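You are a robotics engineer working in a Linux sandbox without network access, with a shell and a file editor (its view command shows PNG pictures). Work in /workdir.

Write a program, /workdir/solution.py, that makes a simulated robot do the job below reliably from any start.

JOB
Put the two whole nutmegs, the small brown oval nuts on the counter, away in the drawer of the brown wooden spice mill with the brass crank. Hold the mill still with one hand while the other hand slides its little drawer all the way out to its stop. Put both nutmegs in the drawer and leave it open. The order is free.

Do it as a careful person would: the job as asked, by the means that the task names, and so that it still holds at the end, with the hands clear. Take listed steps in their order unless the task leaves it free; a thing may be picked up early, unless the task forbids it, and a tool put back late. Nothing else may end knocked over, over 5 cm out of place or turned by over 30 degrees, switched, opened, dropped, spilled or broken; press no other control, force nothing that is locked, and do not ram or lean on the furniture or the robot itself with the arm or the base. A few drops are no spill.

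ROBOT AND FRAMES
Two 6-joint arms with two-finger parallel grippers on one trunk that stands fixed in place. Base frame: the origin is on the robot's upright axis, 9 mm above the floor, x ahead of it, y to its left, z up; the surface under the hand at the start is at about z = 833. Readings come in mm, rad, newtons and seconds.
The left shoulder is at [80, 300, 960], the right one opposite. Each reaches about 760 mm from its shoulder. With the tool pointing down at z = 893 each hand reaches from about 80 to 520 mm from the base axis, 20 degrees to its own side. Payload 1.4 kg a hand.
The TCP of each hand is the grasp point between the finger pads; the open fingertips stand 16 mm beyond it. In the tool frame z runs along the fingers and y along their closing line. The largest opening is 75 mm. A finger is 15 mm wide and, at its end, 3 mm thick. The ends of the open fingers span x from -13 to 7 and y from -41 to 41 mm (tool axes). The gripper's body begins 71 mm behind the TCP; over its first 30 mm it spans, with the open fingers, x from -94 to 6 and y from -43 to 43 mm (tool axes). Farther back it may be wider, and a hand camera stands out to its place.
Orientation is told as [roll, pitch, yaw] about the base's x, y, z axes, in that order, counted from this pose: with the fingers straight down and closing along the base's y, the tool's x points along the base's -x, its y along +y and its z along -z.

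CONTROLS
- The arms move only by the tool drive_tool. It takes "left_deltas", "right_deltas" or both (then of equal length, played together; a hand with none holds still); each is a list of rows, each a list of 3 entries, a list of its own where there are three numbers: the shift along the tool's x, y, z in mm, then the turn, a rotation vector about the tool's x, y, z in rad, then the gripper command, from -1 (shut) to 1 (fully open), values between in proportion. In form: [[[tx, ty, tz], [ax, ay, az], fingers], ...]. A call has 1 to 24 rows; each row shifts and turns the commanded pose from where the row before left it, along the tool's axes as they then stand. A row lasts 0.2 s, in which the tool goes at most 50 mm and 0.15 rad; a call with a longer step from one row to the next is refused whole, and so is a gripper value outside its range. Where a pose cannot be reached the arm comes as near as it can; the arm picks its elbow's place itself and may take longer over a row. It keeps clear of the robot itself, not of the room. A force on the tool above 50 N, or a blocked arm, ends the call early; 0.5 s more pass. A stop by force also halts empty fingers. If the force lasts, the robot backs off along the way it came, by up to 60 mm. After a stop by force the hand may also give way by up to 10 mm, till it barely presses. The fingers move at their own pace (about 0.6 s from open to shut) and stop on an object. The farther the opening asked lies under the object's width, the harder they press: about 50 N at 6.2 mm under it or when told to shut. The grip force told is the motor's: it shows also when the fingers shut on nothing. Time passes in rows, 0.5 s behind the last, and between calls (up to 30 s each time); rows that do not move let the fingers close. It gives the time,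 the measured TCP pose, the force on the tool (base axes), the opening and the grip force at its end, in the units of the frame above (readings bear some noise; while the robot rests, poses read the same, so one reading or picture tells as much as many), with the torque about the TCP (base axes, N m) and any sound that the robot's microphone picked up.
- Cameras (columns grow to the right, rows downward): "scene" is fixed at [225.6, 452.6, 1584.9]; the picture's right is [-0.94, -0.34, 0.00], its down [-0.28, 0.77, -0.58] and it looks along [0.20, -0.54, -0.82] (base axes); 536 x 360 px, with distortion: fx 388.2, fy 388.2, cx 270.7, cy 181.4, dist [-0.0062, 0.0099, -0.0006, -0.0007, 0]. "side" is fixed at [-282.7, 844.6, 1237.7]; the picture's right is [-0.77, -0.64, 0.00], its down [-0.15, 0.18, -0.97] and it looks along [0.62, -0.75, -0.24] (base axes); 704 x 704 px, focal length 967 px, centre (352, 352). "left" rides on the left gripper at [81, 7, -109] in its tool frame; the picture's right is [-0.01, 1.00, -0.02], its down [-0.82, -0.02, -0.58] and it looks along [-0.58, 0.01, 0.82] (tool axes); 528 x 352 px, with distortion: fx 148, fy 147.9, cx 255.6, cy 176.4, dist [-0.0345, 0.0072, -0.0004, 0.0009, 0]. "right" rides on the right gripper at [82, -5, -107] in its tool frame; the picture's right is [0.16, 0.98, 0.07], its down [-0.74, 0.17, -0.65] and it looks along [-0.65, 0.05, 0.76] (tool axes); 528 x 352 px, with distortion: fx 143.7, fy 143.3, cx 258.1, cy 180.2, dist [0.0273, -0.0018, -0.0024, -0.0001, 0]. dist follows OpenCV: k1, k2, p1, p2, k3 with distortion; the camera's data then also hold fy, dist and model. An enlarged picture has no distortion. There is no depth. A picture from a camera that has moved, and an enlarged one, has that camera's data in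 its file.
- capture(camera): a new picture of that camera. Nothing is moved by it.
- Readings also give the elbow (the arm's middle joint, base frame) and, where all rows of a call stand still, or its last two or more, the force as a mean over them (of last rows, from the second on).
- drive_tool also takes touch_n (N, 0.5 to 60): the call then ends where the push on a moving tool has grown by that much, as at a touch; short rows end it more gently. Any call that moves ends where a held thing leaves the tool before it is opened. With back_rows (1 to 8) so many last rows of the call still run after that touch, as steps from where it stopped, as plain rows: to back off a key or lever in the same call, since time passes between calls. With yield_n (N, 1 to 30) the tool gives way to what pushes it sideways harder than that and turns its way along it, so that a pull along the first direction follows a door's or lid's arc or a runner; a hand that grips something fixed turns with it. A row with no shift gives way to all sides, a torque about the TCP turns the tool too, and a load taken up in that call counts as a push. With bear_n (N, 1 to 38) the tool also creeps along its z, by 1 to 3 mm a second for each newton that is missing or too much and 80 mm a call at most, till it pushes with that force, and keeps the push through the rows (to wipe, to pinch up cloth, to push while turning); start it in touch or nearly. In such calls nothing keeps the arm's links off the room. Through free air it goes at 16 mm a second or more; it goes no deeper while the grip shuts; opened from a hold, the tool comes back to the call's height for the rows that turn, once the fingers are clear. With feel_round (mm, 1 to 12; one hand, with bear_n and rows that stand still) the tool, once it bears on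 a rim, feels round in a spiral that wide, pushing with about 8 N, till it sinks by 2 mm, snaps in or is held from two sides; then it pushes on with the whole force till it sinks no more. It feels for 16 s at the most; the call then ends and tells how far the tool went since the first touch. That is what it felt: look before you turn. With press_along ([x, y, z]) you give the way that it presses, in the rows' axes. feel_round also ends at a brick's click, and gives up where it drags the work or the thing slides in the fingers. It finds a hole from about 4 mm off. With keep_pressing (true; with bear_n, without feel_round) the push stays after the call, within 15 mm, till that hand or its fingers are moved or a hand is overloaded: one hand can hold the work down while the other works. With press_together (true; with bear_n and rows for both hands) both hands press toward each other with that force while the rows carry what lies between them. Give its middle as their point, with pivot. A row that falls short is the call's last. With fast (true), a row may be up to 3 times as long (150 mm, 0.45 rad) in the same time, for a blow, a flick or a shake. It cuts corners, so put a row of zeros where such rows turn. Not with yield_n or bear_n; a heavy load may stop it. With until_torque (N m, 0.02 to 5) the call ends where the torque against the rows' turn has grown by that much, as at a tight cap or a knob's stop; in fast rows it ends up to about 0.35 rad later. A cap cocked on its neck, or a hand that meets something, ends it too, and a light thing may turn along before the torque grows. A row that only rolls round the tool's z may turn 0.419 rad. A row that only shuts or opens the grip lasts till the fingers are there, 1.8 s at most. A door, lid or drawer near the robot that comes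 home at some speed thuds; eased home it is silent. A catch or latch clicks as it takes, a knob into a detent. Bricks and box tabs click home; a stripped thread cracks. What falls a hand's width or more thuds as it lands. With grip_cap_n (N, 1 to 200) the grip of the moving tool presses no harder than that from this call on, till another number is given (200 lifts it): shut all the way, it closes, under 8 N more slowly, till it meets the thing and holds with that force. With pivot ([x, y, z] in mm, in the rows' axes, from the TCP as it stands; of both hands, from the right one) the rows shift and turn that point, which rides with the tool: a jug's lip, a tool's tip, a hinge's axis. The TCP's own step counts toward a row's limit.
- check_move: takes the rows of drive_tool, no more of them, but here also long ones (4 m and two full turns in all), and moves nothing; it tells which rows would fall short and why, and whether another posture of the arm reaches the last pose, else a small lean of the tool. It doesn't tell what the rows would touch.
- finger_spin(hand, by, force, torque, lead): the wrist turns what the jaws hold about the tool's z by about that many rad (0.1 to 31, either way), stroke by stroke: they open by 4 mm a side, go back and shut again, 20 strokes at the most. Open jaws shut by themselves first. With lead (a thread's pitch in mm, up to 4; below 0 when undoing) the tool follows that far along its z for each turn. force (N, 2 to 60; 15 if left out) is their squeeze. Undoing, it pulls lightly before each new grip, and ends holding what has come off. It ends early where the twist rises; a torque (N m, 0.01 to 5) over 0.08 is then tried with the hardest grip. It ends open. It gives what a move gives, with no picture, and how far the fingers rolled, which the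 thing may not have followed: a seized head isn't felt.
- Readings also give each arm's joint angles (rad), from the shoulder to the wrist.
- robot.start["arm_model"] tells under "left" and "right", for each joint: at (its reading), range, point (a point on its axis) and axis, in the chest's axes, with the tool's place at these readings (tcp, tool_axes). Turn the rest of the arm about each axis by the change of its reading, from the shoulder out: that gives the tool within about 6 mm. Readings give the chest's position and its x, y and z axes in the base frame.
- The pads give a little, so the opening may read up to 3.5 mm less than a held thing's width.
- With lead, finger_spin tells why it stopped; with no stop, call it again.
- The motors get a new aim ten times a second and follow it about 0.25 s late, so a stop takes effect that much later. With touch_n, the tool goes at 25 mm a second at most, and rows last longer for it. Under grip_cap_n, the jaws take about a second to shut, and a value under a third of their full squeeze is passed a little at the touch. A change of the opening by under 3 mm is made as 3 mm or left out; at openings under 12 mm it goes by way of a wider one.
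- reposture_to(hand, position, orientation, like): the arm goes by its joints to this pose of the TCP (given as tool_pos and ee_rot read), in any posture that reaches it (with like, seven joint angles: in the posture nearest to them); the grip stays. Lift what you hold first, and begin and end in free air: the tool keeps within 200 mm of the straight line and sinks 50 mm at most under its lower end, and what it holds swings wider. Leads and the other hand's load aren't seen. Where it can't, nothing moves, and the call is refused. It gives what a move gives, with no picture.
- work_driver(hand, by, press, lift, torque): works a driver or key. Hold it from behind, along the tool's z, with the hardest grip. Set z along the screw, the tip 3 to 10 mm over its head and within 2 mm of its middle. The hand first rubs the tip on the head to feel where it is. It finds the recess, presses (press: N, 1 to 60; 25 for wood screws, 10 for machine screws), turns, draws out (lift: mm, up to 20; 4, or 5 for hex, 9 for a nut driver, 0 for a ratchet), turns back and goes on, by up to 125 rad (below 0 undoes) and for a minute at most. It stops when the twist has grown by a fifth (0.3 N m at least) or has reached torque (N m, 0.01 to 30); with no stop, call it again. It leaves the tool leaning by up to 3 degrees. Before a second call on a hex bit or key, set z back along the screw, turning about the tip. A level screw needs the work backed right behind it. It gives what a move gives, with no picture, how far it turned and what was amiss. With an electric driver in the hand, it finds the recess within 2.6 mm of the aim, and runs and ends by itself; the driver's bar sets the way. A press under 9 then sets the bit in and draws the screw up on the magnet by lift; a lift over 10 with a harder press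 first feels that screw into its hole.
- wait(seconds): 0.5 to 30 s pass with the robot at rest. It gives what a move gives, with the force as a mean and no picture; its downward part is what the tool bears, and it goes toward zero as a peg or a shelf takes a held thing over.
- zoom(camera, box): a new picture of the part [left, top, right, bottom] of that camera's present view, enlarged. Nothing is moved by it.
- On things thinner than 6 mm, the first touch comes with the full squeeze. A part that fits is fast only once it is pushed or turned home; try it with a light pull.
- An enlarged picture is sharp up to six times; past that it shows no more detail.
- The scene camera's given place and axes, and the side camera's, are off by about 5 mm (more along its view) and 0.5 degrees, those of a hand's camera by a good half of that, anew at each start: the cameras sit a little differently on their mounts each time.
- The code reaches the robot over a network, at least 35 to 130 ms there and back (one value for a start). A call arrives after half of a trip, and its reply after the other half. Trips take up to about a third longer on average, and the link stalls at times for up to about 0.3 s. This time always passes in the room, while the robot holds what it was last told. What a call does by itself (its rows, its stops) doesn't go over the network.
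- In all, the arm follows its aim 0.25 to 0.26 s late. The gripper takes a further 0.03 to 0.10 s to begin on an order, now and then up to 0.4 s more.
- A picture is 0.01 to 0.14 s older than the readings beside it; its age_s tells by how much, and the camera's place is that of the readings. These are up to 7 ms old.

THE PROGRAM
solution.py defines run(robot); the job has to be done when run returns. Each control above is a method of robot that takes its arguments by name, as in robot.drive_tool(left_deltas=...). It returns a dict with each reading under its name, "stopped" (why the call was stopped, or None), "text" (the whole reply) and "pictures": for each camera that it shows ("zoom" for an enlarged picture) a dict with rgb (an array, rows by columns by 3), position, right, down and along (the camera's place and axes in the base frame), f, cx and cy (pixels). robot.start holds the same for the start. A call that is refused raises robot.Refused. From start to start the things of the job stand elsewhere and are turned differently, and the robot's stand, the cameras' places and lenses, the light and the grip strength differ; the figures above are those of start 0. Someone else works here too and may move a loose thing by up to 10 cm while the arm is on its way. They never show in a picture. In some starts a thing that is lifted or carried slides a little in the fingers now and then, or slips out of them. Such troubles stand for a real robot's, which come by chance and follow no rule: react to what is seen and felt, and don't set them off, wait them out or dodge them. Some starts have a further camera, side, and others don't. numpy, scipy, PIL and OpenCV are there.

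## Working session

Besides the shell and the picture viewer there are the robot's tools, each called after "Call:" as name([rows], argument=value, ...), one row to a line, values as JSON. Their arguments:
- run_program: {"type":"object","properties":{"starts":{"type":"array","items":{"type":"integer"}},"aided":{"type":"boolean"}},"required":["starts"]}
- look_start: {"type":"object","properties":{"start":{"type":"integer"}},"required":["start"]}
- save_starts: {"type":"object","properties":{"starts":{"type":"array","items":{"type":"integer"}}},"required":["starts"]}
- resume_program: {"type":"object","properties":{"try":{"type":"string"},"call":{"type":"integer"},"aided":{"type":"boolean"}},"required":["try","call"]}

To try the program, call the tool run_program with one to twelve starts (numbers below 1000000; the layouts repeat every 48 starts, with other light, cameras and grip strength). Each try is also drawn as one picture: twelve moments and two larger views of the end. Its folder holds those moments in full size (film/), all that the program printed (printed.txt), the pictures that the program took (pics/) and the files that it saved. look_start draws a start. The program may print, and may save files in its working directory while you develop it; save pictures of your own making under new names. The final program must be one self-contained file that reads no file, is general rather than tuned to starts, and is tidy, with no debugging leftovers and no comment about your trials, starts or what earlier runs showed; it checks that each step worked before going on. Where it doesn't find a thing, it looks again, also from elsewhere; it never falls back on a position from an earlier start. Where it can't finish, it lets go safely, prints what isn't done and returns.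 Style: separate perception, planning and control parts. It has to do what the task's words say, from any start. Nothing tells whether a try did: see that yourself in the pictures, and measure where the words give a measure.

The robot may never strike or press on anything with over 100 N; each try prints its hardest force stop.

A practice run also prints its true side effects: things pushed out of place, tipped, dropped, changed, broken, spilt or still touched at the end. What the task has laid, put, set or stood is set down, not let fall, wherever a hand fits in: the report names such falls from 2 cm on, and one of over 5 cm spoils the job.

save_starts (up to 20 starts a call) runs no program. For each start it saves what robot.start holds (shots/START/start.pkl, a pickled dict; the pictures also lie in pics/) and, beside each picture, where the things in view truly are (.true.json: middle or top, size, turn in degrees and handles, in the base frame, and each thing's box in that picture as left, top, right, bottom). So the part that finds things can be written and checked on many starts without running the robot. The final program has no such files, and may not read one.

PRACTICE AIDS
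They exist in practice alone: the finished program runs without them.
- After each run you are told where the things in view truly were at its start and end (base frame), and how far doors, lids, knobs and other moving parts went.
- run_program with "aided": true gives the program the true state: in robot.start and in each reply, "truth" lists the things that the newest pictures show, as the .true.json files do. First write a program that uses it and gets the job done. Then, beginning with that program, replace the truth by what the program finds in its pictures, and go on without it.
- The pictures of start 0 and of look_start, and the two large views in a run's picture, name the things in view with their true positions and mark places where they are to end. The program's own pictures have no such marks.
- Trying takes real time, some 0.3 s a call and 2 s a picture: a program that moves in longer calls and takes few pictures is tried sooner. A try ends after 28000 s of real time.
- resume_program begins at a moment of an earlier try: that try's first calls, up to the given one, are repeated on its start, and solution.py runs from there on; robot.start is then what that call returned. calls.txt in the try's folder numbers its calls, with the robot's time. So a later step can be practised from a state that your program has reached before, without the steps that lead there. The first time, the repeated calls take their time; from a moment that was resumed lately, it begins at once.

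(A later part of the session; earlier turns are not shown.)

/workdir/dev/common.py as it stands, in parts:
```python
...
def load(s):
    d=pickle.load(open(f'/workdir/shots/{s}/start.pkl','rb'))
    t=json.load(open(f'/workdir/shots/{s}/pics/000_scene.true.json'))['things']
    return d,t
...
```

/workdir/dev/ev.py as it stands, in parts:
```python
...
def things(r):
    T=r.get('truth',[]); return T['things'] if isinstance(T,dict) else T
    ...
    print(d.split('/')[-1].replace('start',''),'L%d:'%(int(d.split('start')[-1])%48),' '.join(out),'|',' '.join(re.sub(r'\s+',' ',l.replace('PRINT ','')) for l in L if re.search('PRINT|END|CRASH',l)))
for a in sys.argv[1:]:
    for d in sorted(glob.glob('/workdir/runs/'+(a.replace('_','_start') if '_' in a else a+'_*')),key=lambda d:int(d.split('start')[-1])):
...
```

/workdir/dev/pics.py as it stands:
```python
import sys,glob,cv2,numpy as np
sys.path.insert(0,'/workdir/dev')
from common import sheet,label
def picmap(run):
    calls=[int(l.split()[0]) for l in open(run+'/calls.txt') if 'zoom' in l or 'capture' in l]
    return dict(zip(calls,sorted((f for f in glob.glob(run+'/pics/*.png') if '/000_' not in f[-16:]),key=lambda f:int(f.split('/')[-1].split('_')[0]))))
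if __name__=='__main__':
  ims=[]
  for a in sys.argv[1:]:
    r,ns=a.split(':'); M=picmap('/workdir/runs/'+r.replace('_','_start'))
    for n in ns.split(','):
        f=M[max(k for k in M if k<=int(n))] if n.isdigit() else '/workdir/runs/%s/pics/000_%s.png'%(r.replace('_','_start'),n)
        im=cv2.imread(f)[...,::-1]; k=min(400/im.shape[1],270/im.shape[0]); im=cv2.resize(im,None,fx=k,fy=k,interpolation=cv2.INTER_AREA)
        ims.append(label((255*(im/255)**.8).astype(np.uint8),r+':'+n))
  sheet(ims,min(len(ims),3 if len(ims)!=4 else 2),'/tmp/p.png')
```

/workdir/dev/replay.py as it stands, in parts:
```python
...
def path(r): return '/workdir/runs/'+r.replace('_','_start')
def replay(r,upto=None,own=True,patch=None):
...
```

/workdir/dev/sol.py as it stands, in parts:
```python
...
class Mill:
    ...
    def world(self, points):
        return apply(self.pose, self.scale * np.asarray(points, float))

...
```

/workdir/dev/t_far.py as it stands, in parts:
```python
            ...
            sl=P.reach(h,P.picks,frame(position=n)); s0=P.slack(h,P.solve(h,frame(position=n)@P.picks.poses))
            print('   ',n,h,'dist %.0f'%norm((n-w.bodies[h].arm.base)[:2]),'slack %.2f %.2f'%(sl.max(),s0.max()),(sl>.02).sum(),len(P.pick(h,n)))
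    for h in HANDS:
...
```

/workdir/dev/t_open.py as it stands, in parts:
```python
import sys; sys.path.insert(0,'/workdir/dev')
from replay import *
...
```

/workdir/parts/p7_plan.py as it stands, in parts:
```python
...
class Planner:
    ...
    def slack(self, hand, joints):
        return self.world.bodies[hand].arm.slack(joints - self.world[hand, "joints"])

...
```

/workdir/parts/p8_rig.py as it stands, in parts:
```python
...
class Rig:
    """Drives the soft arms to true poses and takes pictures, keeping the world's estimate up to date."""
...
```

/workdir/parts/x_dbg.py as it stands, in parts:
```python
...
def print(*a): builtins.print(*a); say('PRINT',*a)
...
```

View /tmp/p.png

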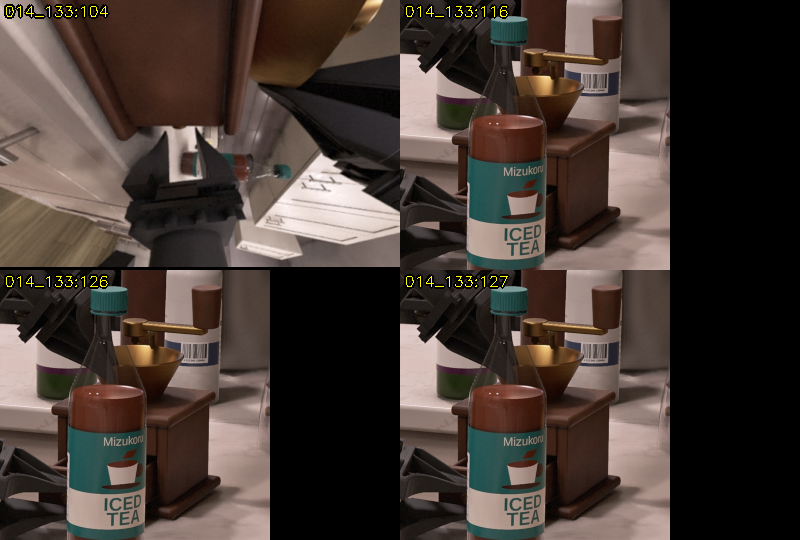

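```bash
cd /workdir && cat > dev/t_q.py <<'E'
import sys; sys.path.insert(0,'/workdir/dev')
from replay import *
r,a,b=sys.argv[1],int(sys.argv[2]),int(sys.argv[3])
def patch(S):
    f=S.Rig.play
    def g(s,h,c,**k):
        try: return f(s,h,c,**k)
        finally:
            n=len(S.SPY.log)-1
            if a<=n<=b:
                with np.printoptions(precision=3): print(n,h[0],'q',s.world.angles[h],'lead',c[-1]-s.world.angles[h],'slack %.2f'%s.arms[h].slack(s.world.angles[h]))
    S.Rig.play=g
S,job=replay(r,b,patch=patch)
E
python dev/t_q.py 014_133 103 141 | grep -v Setback; python - <<'E'
import pickle
L=pickle.load(open('/workdir/runs/014_start133/log.pkl','rb'))
for n in (105,107,109,124,134,135,141): print(n,[l for l in L[n][2]['text'].split('\n') if not l.startswith(('t:','left_','right_','chest'))],L[n][2]['left_joint angles'])
E
```

```text
103 l q [-1.062  0.889  0.896  0.068 -0.331  1.475] lead [ 0.003  0.012 -0.009  0.014  0.006  0.003] slack 0.26
104 l q [-1.062  0.889  0.893  0.075 -0.331  1.474] lead [ 0.003  0.012 -0.006  0.007  0.005  0.005] slack 0.26
105 l q [-1.12   1.012  0.649  0.238 -0.563  1.443] lead [-0.056  0.012  0.003 -0.033  0.12  -0.006] slack 0.16
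107 l q [-1.202  1.183  0.311  0.426 -0.652  1.407] lead [-0.063  0.03  -0.041 -0.005  0.111 -0.006] slack 0.02
109 l q [-1.227  1.27   0.183  0.437 -0.713  1.427] lead [-0.062  0.099  0.017  0.161  0.137 -0.035] slack -0.03
112 l q [-1.241  1.321  0.121  0.432 -0.749  1.45 ] lead [-0.062  0.14   0.079  0.266  0.145 -0.063] slack -0.05
116 l q [-1.247  1.377  0.026  0.473 -0.765  1.439] lead [-0.071  0.146  0.174  0.292  0.133 -0.059] slack -0.09
120 l q [-1.248  1.345  0.096  0.432 -0.766  1.438] lead [-0.077  0.193  0.104  0.351  0.115 -0.06 ] slack -0.06
124 l q [-1.246  1.357  0.108  0.358 -0.804  1.431] lead [-0.086  0.229  0.092  0.478  0.134 -0.056] slack -0.06
126 l q [-1.239  1.283  0.227  0.286 -0.771  1.445] lead [-0.006  0.076 -0.027  0.079 -0.033 -0.015] slack -0.01
127 l q [-1.24   1.298  0.192  0.319 -0.777  1.431] lead [-0.005  0.061  0.008  0.045 -0.027 -0.   ] slack -0.02
128 l q [-1.311  1.139  0.474  0.299 -0.848  1.406] lead [-0.011  0.044 -0.012  0.032 -0.01  -0.004] slack 0.09
129 l q [-1.313  1.14   0.466  0.317 -0.838  1.408] lead [-0.014  0.046 -0.019  0.009  0.004 -0.004] slack 0.09
135 l q [-0.211 -0.32   1.515  1.74  -0.03   0.026] lead [ 0.025 -0.136  0.195 -0.098  0.032 -0.025] slack 0.04
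141 l q [-0.212 -0.334  1.515  1.742 -0.043  0.031] lead [ 0.02  -0.127  0.2   -0.09   0.03  -0.033] slack 0.03
105 ["left joints allow a turn about the tool's z of: [0.524, -3.491]"] [1.121, 1.011, 0.0, 0.892, -0.005, 2.135, -1.442]
107 ["left joints allow a turn about the tool's z of: [0.524, -0.349]"] [1.203, 1.182, 0.0, 0.555, 0.185, 2.224, -1.408]
109 ["left joints allow a turn about the tool's z of: [0.524, 0.0]"] [1.227, 1.272, 0.0, 0.419, 0.199, 2.285, -1.428]
124 ["left hand out of reach, approached as far as the arm can: row 4 (row 4: the arm would meet the robot's body; short by 4.0 mm and 0.017 rad)", "left joints allow a turn about the tool's z of: [0.524, 0.0]", 'stops so far: 1', 'stopped in row 5 (left hand): the arm was blocked (hand on something outside); the commanded pose is now the measured one'] [1.246, 1.353, 0.0, 0.358, 0.112, 2.375, -1.431]
134 ["left joints allow a turn about the tool's z of: [2.094, -2.269]", 'stops so far: 1'] [1.04, 0.12, 0.0, 1.922, 0.845, 1.262, -0.091]
135 ["left joints allow a turn about the tool's z of: [1.396, -1.745]", 'stops so far: 1'] [0.209, -0.319, 0.0, 1.754, 1.501, 1.599, -0.028]
141 ["left joints allow a turn about the tool's z of: [1.222, -1.571]", 'stops so far: 1'] [0.211, -0.333, 0.0, 1.754, 1.503, 1.614, -0.03]
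```

```bash
cd /workdir && cat > dev/t_nut.py <<'E'
import sys,pickle,numpy as np,re
from ev import things
r,a,b=sys.argv[1],int(sys.argv[2]),int(sys.argv[3]); d='/workdir/runs/'+r.replace('_','_start')
log=pickle.load(open(d+'/log.pkl','rb')); last=None; L=open(d+'/out.txt').read().split('\n')
for i in range(a,b+1):
    N=sorted([*map(int,o['centre']),int(o['yaw'])] for o in things(log[i][2]) if o['name']=='nutmeg'); new=[n for n in N if n not in (last or [])]; last=(last or [])+new
    t=' | '.join(re.sub(r'\s+',' ',re.sub(r'F \[.*?\]|^\s*#\d+| t\d+|nutmeg -> True|move -> | deg','',l)) for l in L if re.match(r'\s*#%d '%i,l) and 'way_to' not in l)
    print(i,t[:120],new or '')
E
sed -i 's/^for a in sys.argv\[1:\]:/for a in sys.argv[1:] if __name__=="__main__" else []:/' dev/ev.py; python dev/t_nut.py 014_97 101 116; python dev/t_nut.py 014_100 100 121;  python dev/t_nut.py 014_101 76 92; python dev/pics.py 014_97:108,115 014_100:118 014_101:91,133,167
```

```text
101  [-5.2 2.7 0.7]  |  approach left merit -0.3 z[ 0.6 0. -0.8] y[0. 1. 0.] [[472, -82, 903, 56], [633, 220, 886, -28]]
102  . l n16 [605.3 223. 956.6] w 43.2 0  
103  [-5.4 3. 0.7]  
104  . l n1 [610. 222. 955.4] w 43.2 0  |  1.5 mm 0.1  
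105  [-5.5 3. 0.7]  
106  . l n6 [616. 221.1 926.5] w 43.2 0  |  1.1 mm 0.3  
107  [-5.5 3.2 0.7]  
108  . l n8 [620.5 221.8 895.3] w 43.2 0  
109  . l n1 [620.7 222.1 895. ] w 43.2 0  
110  . l n4 [620.6 221.6 895.6] w 43.2 0  |  feel_counter believed -0.0 over 
111  [-23.3 4.6 0.7]  
112  . l n2 [620.3 221. 896.1] w 43.2 0  
113  . l n4 [603.6 223.3 896.5] w 43.2 0  
114  . l n1 [603.9 223. 899.2] w 43.2 0  |  1.9 mm 0.3  
115  . l n1 [603.5 222.4 895.8] w 43.2 0  |  1.2 mm 0.3  
116  . l n3 [603.7 223.4 895.9] w 0.0 26  
100  [13.8 1.7 -6. ]  |  approach left merit -0.7 z[ 0.7 -0.2 -0.7] y[0.3 0.9 0. ] [[642, -122, 880, -100], [648, 62, 864, 148]]
101  . l n18 [635.3 63.3 937.6] w 42.7 0  
102  [ 2.2 8. -6. ]  
103  . l n5 [624.7 66.9 927.9] w 42.7 0  
104  . l n1 [624.4 67.6 929.3] w 42.7 0  |  3.6 mm 0.3  
105  [ 2.4 6.8 -5.9]  
106  . l n6 [630.3 64.3 909.9] w 42.7 0  
107  . l n1 [632.6 64. 907.5] w 42.7 0  
108  . l n1 [632.9 61.2 905.1] w 42.7 0  
109  . l n1 [633.5 62.6 903.9] w 42.7 0  |  2.0 mm 0.5  
110  [ 3.1 8.2 -6.1]  
111  . l n9 [637.9 62.4 872.8] w 42.7 0  
112  . l n1 [641.9 61.4 874. ] w 42.7 0  
113  . l n2 [641.8 61.1 873.8] w 42.7 0  |  feel_counter believed -0.5 over 
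114  [-2.1 14.3 -4.1]  
115  . l n1 [642.1 60. 874.3] w 42.7 0  
116  . l n5 [634.9 71.4 881.5] w 42.7 0  
117  . l n1 [634.4 71.3 882.9] w 42.7 0  
118  . l n1 [635.3 72.8 883.4] w 42.7 0  
119  . l n1 [635.1 72.1 885. ] w 42.7 0  |  0.6 mm 0.1  
120  . l n4 [635.2 71.1 880.5] w 42.7 0  |  1.3 mm 0.4  
121  . l n3 [634.7 71.4 880.4] w 0.0 38  [[656, 64, 864, 160]]
76  [-3.7 -1.7 -0.3]  |  approach right merit -2.2 z[ 0.8 0.4 -0.5] y[0.4 0.3 0.9] [[592, 158, 954, 10], [632, 253, 954, -176]]
77  . r n24 [ 528.1 96.9 1085.9] w 44.7 0  
78  . r n7 [ 563.6 143.9 1032.6] w 44.7 0  
79  [-5.3 -3.1 1. ]  
80  . r n1 [ 564.2 145.5 1031.3] w 44.7 0  |  2.4 mm 0.3  
81  [-5.4 -3.1 1. ]  
82  . r n6 [572.3 148.7 998.4] w 44.7 0  
83  . r n1 [572.6 149.1 998.9] w 44.7 0  
84  . r n1 [ 573. 149.9 1003.8] w 44.7 0  
85  . r n1 [ 573.4 149.9 1004.2] w 44.7 0  |  3.2 mm 0.3  
86  [-4.8 -2.1 1. ]  
87  . r n8 [581.1 153.4 984.3] w 44.7 0  [[592, 158, 954, 9]]
88  . r n5 [584.8 156.4 984. ] w 44.7 0  [[596, 161, 954, 2]]
89  . r n6 [584.9 156.9 985.4] w 44.7 0  |  feel_counter believed -1.3 over [[597, 161, 954, 2]]
90  [-7.9 -3.2 0.2]  
91  . r n3 [583.2 154.8 978.2] w 0.0 40  [[602, 173, 954, -23]]
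92  . r n10 [ 567. 143.5 1027.2] w 0.0 40  
```

View /tmp/p.png

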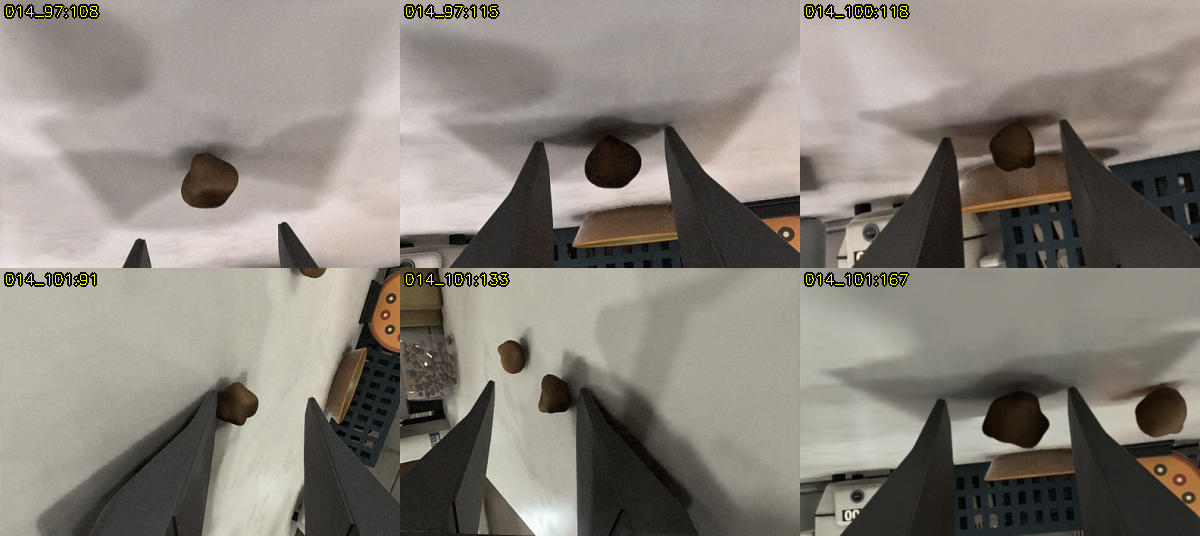

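```bash
cd /workdir && ls && wc parts/* && cat mk.sh
```

```text
__pycache__
dev
mk.sh
old
parts
pics
runs
shots
solution.py
start0
    22     30    947 parts/e1.py
    52    104   2429 parts/e2.py
    75    186   4395 parts/e3.py
    60    146   3938 parts/e4.py
    26     83   1177 parts/e5.py
    23     68   1269 parts/e6.py
   120    450   3678 parts/p0_head.py
    79    539   4229 parts/p1_kin.py
   165   1030   7681 parts/p2_shapes.py
   254   1728  14451 parts/p3_view.py
   279   1434  12743 parts/p4_world.py
   166   1244  10101 parts/p5_room.py
   167   1127   8611 parts/p6_path.py
   349   2374  20781 parts/p7_plan.py
   154    871   8202 parts/p8_rig.py
   153    908   8173 parts/p9a_look.py
   409   1813  18483 parts/p9b_job.py
    57    156   2795 parts/x_ctl0.py
    78    343   4876 parts/x_dbg.py
  2688  14634 138959 total
#!/bin/sh
cd /workdir; cat parts/p*.py > solution.py; [ "$1" = final ] || cat parts/x_dbg.py >> solution.py; python -m py_compile solution.py
```

```bash
cd /workdir && cat parts/p9b_job.py
```

```text
MILL_WEIGHT = 9.0
HOLDING_DOWN = 10.0
NUTMEGS = 2
TRIES = 7


class Job:
    """Does the next thing that is missing, checks it, and after a setback lets go, looks again and goes on."""

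    def __init__(self, robot):
        self.rig = Rig(robot)
        self.world, self.planner = self.rig.world, self.rig.planner
        self.look = Lookout(self.rig)
        self.home = self.aim = self.grip = None
        self.exits, self.trail = {}, []
        self.mill_hand = self.nutmeg_hand = None
        self.stowed = []
        self.inspected = False

    # Reaching for things and leaving them

    def approach(self, hand, grasp, locate, look):
        """Bring a hand close to a grasp on a thing, looking at it again and again, and return the grasp's pose."""
        self.aim, self.inspected = locate() @ grasp.poses, False
        self.rig.travel(hand, self.planner.solve(hand, locate() @ grasp.before()), hand == self.nutmeg_hand)
        for share in (1.0, 0.5, 0.0):
            if not look(hand) and share > 0:
                raise Failure(f"the {hand} hand does not see what it reaches for")
            if gap(locate() @ grasp.poses, self.aim)[0] > 25:
                raise Failure(f"what the {hand} hand reaches for is no longer where it was")
            self.exits[hand] = locate() @ grasp.before()
            if share > 0:
                self.rig.move(hand, locate() @ grasp.before(share), within=1.0 + 3 * share ** 2)
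        return locate() @ grasp.poses

    def arrive(self, hand, pose):
        miss = self.rig.move(hand, pose, 7.0, tries=2)
        if miss > 6:
            raise Failure(f"the {hand} hand stays {miss:.0f} mm short of its aim")

    def let_go(self, hand, opening):
        """Open a hand without pushing, and back it off the way it came."""
        self.rig.relax(hand)
        self.rig.fingers(hand, opening)
        self.back_off(hand)

    def back_off(self, hand):
        if hand in self.exits:
            self.rig.move(hand, self.exits.pop(hand), within=6.0, tries=1)

    # The mill

    def mill_grips(self):
        """The grips on the mill to choose from: the one that a hand has, or all that each hand can take."""
        if self.mill_hand:
            pose = inverse(self.world.mill().pose) @ self.world.tool(self.mill_hand)
            return {self.mill_hand: replace(self.grip, poses=pose, merit=np.zeros(()))[None]}
        grips = {hand: self.planner.grips(hand) for hand in HANDS}
        return {hand: grips[hand] for hand in HANDS if len(grips[hand])}

    def holds_mill(self):
        return 2 < self.world.width[self.mill_hand] < 12

    def take_mill(self, haul):
        """Grip the mill by its hopper, unless it is held already, and carry it as planned."""
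        hand = haul.hand
        if not self.mill_hand:
            self.rig.opening[hand] = haul.grip.width
            self.arrive(hand, self.approach(hand, haul.grip, lambda: self.world.mill().pose, self.look.mill))
            self.home = place_of(self.world.mill().pose) if self.home is None else self.home
            self.mill_hand, self.grip = hand, haul.grip
            self.rig.fingers(hand, 0.0, grip_cap_n=200)
            self.world.jolted(2.5)
            if not self.holds_mill():
                raise Failure("the hopper's wall is not between the fingers")
            self.look.mill(hand)
        if len(haul.places) > 1:
            self.carry_mill(haul.places)

    def place_mill(self, pose, within):
        """Move the carried mill straight to a pose."""
        hand = self.mill_hand
        miss = self.rig.move(hand, pose @ inverse(self.world.mill().pose) @ self.world.tool(hand), 6.0, within)
        if not self.holds_mill():
            raise Failure("the mill slipped out of the fingers")
        return miss

    def lift_mill(self, lift):
        hand, mill = self.mill_hand, self.world.mill()
        if not self.world.carrier:
            self.world.lifted(hand)
            self.trail = []
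            centre = apply(inverse(self.world.tool(hand)), mill.world([0, 0, 60]))
            self.rig.bear(hand, MILL_WEIGHT * mill.scale ** 3, centre)
        for _ in range(2):
            self.place_mill(self.planner.pose_at(place_of(mill.pose), lift), 5.0)
            self.world.jolted(3.5)
            self.look.mill(hand, *self.look.fixed)

    def carry_mill(self, places):
        """Lift the mill, take it through these places, and set it down if the counter is under the last."""
        hand, line = self.mill_hand, fill_in(places, PLACE_LEVERS, 5.0)
        lift = LIFT if self.planner.borne(line).all() else HIGH_LIFT
        self.lift_mill(lift)
        for stretch in np.array_split(line, len(line) // 14 + 1):
            poses = self.planner.pose_at(stretch, lift)
            self.trail += list(stretch)
            self.rig.trace(hand, poses @ inverse(self.world.mill().pose) @ self.world.tool(hand), 10.0)
            if self.place_mill(poses[-1], 6.0) > 30:
                raise Failure("the mill was held up on its way")
        self.look.mill(hand, *self.look.fixed)
        if self.planner.borne(places[-1]):
            self.set_mill_down(places[-1])

    def set_mill_down(self, place):
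        for lift in (10.0, 0.0):
            self.place_mill(self.planner.pose_at(place, lift), 3.0)
        for share in (0.5, 1.0, 1.0):
            self.rig.relax(self.mill_hand, share)
        self.world.landed(5.0)
        self.look.mill(self.mill_hand, *self.look.fixed)

    def release_mill(self):
        hand, self.mill_hand = self.mill_hand, None
        self.exits[hand] = shifted(self.world.tool(hand), self.world.mill().pose[:3, :3] @ self.grip.backs)
        self.let_go(hand, self.grip.width)
        self.world.jolted(3.0)
        self.look.mill(hand)
        self.look.rest(hand)

    def park_mill(self, nutmegs=()):
        """Bring the mill to where these nutmegs can be put in, or home if there are none, and let go of it."""
        home = place_of(self.world.mill().pose) if self.home is None else self.home
        try:
            haul = self.planner.parking(self.mill_grips(), home, nutmegs)
        except Failure:
            if not self.world.carrier:
                raise
            way = np.array([place_of(self.world.mill().pose)] * 2 + self.trail[::-1])
            way[:, 2] = np.unwrap(way[:, 2])
            haul = Haul(self.mill_hand, self.grip, list(way))
        self.take_mill(haul)
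        self.release_mill()

    def leave_mill(self):
        """Let go of the mill; if it was carried off, set it down where it is needed next."""
        if self.world.carrier or not self.mill_at_home():
            self.park_mill(self.planner.nutmegs if self.drawer_open() else ())
        else:
            self.release_mill()

    def mill_at_home(self):
        away = offset(place_of(self.world.mill().pose), self.home) if self.home is not None else np.zeros(3)
        return norm(away[:2]) < 40 and abs(away[2]) < np.radians(22)

    # The drawer

    def drawer_pose(self):
        mill = self.world.mill()
        return mill.pose @ frame(position=[mill.slide * mill.scale, 0, 0])

    def drawer_open(self):
        return self.world.mill().slide > TRAVEL - 2.2

    def pull_to_stop(self, hand, back):
        """Pull the held knob until it is seen to be out and two more pulls bring it no farther from the other hand."""
        world, stalls = self.world, 0

        def apart():
            return (world.tool(hand) - world.tool(other(hand)))[:3, 3]

        for _ in range(12):
            mill, before = world.mill(), apart()
            if not 14 < world.width[hand] / mill.scale < 25:
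                raise Failure("the drawer's knob is not between the fingers")
            step = max(0.9 * (TRAVEL - mill.slide) * mill.scale if not stalls else 0.0, 5.0)
            self.rig.glide(hand, shifted(world.tool(hand), step * mill.pose[:3, 0]), 6.0)
            self.exits[hand] = shifted(world.tool(hand), mill.pose[:3, :3] @ back)
            gained = (apart() - before) @ mill.pose[:3, 0]
            stalls = stalls + 1 if gained < 1.8 else 0
            world.reset("works", [min(mill.slide + gained / mill.scale, TRAVEL), mill.crank], [2.0, 0.06])
            world.jolted(3.0 if step > 5 else 1.0)
            self.look.drawer(hand, *self.look.fixed)
            if stalls > 1 and self.drawer_open():
                return

    def pull_drawer(self, hand):
        """Hold the mill down, take the knob with this hand, pull the drawer out and let go of it."""
        world, rig = self.world, self.rig
        pulls = self.planner.pull(hand, world.mill(), world.balls(other(hand)))
        if not len(pulls):
            raise Failure("the drawer's knob cannot be reached")
        if not world.carrier:
            rig.bear(self.mill_hand, -HOLDING_DOWN, np.zeros(3))
            world.jolted(2.0)
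        rig.opening[hand] = pulls.width
        self.arrive(hand, self.approach(hand, pulls[0], self.drawer_pose, self.look.mill))
        rig.fingers(hand, 0.0, grip_cap_n=200)
        self.pull_to_stop(hand, pulls.backs[0])
        self.let_go(hand, pulls.width)
        world.jolted(2.0)
        self.look.drawer(hand, *self.look.fixed)
        self.look.rest(hand)
        self.look.mill(*self.look.fixed)

    def open_drawer(self):
        haul = self.planner.opening(self.mill_grips())
        errand = self.planner.clearing() if len(haul.places) == 1 and not self.mill_hand else None
        if errand:
            self.move_nutmeg(*errand)
            return
        self.take_mill(haul)
        puller = other(haul.hand)
        if not len(self.planner.pull(puller, self.world.mill(), self.world.balls(haul.hand))):
            self.take_mill(self.planner.opening(self.mill_grips()))
        self.pull_drawer(puller)
        if not self.drawer_open():
            raise Failure("the drawer is not out to its stop")

    # The nutmegs

    def holds_nutmeg(self, hand):
        return 11 < self.world.width[hand] / self.world.mill().scale < 26

    def pick_nutmeg(self, hand, nutmeg):
        """Come down round a nutmeg till the fingertips feel the counter, centre them on it, and lift it."""
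        world, rig = self.world, self.rig

        def locate():
            return frame(position=world.nutmeg())

        world.reset("nutmeg", [*nutmeg[:2], NUTMEG * world.mill().scale], [8.0, 8.0, 0.6])
        self.look.nutmeg("scene")
        grasps = self.planner.pick(hand, world.nutmeg())
        if not len(grasps):
            raise Failure("the nutmeg cannot be reached")
        rig.opening[hand] = grasps.width
        if rig.touch_down(hand, self.approach(hand, grasps[0], locate, self.look.nutmeg)):
            rig.relax(hand, 0.6)
            world.feel_counter(hand)
        self.look.nutmeg(hand)
        miss = (locate() @ grasps.poses[0] - world.tool(hand))[:3, 3]
        target = shifted(world.tool(hand), [*miss[:2], max(miss[2], 0.0)])
        if gap(world.tool(hand), target)[0] > 3:
            rig.relax(hand)
            rig.move(hand, shifted(target, 5 * UP), within=2.0)
            rig.move(hand, shifted(target, -UP), within=2.0, tries=1)
        rig.fingers(hand, 0.0, grip_cap_n=20)
        self.back_off(hand)
        if not self.holds_nutmeg(hand):
            raise Failure("the nutmeg is not between the fingers")
        self.nutmeg_hand = hand
        self.planner.nutmegs.pop()

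    def bring_nutmeg(self, grasps, locate, look):
        """Lower the held nutmeg, without force, to the best of these grasps, and tell where it has got to."""
        hand = self.nutmeg_hand

        def still_held():
            if not self.holds_nutmeg(hand):
                raise Failure("the nutmeg slipped out of the fingers")
            return True

        if not len(grasps):
            raise Failure("there is no way to set the nutmeg down")
        pose = self.approach(hand, grasps[0], locate, lambda _: still_held() and look(hand))
        self.rig.glide(hand, pose, 6.0)
        if 2 < gap(self.world.tool(hand), pose)[0] < 7:
            self.rig.glide(hand, pose, 6.0)
        still_held()
        return apply(self.world.tool(hand), IN_HAND)

    def release_nutmeg(self):
        hand, self.nutmeg_hand = self.nutmeg_hand, None
        self.let_go(hand, max(self.world.width[hand], 19 * self.world.mill().scale) + 9)

    def lay_nutmeg(self, spot=None):
        """Lay the held nutmeg on a spot of the counter, or on a free one near by."""
        hand = self.nutmeg_hand
        if spot is None:
            below = np.append(self.world.tool(hand)[:2, 3], self.world.nutmeg()[2])
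            spot = self.planner.handover(below, [hand])[1]
        place = self.bring_nutmeg(self.planner.pick(hand, spot), lambda: frame(position=spot + UP), lambda _: True)
        self.release_nutmeg()
        self.planner.nutmegs.append(np.append(place[:2], spot[2]))
        self.look.rest(hand)

    def put_nutmeg_in(self):
        hand = self.nutmeg_hand
        drops = self.planner.drop(hand, self.world.mill(), self.stowed)
        place = self.bring_nutmeg(drops, lambda: self.world.mill().pose, self.look.mill)
        mill = self.world.mill()
        out, aside, height = mill.local(place)
        if not (58 < out < mill.slide + 38 and abs(aside) < 26 and height < 60):
            raise Failure("the nutmeg is not over the drawer")
        self.stowed.append(mill.scale * mill.local(place))
        self.release_nutmeg()
        self.look.drawer(hand)
        self.look.rest(hand)

    def move_nutmeg(self, nutmeg, hand, spot):
        """Take a nutmeg to a spot on the counter, or to the drawer if there is none."""
        self.pick_nutmeg(hand, nutmeg)
        if spot is None:
            self.put_nutmeg_in()
        else:
            self.lay_nutmeg(spot)

    def free_hand(self):
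        """Put the held nutmeg into the drawer if that can be done, else back on the counter."""
        if self.drawer_open() and len(self.planner.drop(self.nutmeg_hand, self.world.mill())):
            self.put_nutmeg_in()
        else:
            self.lay_nutmeg()

    def stow_nutmeg(self):
        """Put a nutmeg into the drawer, or bring it and the drawer within one hand's reach."""
        if not self.planner.nutmegs:
            raise Failure("no further nutmeg is to be seen")
        errand = self.planner.errand()
        if errand is None and self.planner.free_picks(self.planner.nutmegs):
            self.park_mill(self.planner.nutmegs)
            errand = self.planner.errand()
        if errand is None:
            raise Failure("no hand can take a nutmeg to the drawer")
        self.move_nutmeg(*errand)

    # The whole

    def explore(self):
        self.look.find_mill()
        self.look.survey(NUTMEGS)
        self.planner.prepare()

    def inspect(self):
        """With the hands drawn in, see that the drawer is still out and that no nutmeg has landed beside it."""
        self.look.rest(*HANDS)
        self.look.refind_mill()
        self.planner.nutmegs = self.look.strays()[:len(self.stowed)]
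        del self.stowed[len(self.stowed) - len(self.planner.nutmegs):]
        self.inspected = True

    def job_steps(self):
        """The aims in their order: whether each is reached, the step towards it, and what is wrong till then."""
        return [(self.planner.rims is not None, self.explore, "the mill and the nutmegs were not found"),
                (not self.nutmeg_hand, self.free_hand, "a nutmeg is still in a hand"),
                (self.drawer_open(), self.open_drawer, "the drawer is not out to its stop"),
                (not self.mill_hand, self.leave_mill, "the mill is still in a hand"),
                (len(self.stowed) == NUTMEGS, self.stow_nutmeg, f"only {len(self.stowed)} of the nutmegs went in"),
                (self.mill_at_home(), self.park_mill, "the mill is not back in its place"),
                (self.inspected, self.inspect, "the result was not checked")]

    def closing_steps(self):
        """The aims of leaving all things safe, whether or not the job is done."""
        return [(not self.nutmeg_hand, self.lay_nutmeg, ""), (not self.mill_hand, self.leave_mill, ""),
                (self.mill_at_home(), self.park_mill, "")]

    def recover(self, keep_mill):
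        """After a setback: see what the hands still hold, draw the free ones in, and look at everything again."""
        world = self.world
        self.rig.settle()
        self.planner.failed += [] if self.aim is None else [self.aim]
        self.aim = None
        if self.nutmeg_hand and not self.holds_nutmeg(self.nutmeg_hand):
            self.nutmeg_hand = None
        if world.carrier and not self.holds_mill():
            world.landed(20.0)
        for hand in set(self.exits) - {self.mill_hand}:
            opening = max(world.width[hand] + 10, self.rig.opening[hand])
            self.let_go(hand, 0.0 if hand == self.nutmeg_hand else min(opening, FULL_OPENING))
        found = self.look.refind_mill()
        self.look.rest(*(hand for hand in HANDS if hand not in (self.mill_hand, self.nutmeg_hand)))
        if self.mill_hand and not world.carrier and not (keep_mill and self.holds_mill()):
            self.release_mill()
        if not found and not self.look.refind_mill() and not self.mill_hand:
            self.look.rest(*HANDS)
            raise Failure("the spice mill is not to be seen")
        self.look.drawer(*self.look.fixed)
        if not self.mill_hand and not self.nutmeg_hand:
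            self.look.survey(NUTMEGS - len(self.stowed))

    def pursue(self, steps):
        """Take the first step whose aim is not reached, till there is none or one has gone wrong too often."""
        setbacks, unsettled = Counter(), False
        for _ in range(40):
            step = next((step for reached, step, _ in steps() if not reached), None)
            try:
                if unsettled:
                    self.recover(setbacks[step] % 2 == 1)
                    unsettled = False
                elif step is None or setbacks[step] >= TRIES:
                    return
                else:
                    step()
            except Failure as failure:
                print(f"Setback: {failure}.")
                setbacks[step] += 1
                unsettled = self.planner.rims is not None and setbacks[step] <= TRIES + 1


def run(robot):
    job = Job(robot)
    job.pursue(job.job_steps)
    job.pursue(job.closing_steps)
    for reached, _, complaint in job.job_steps():
        if not reached:
            print(f"Not done: {complaint}.")
```

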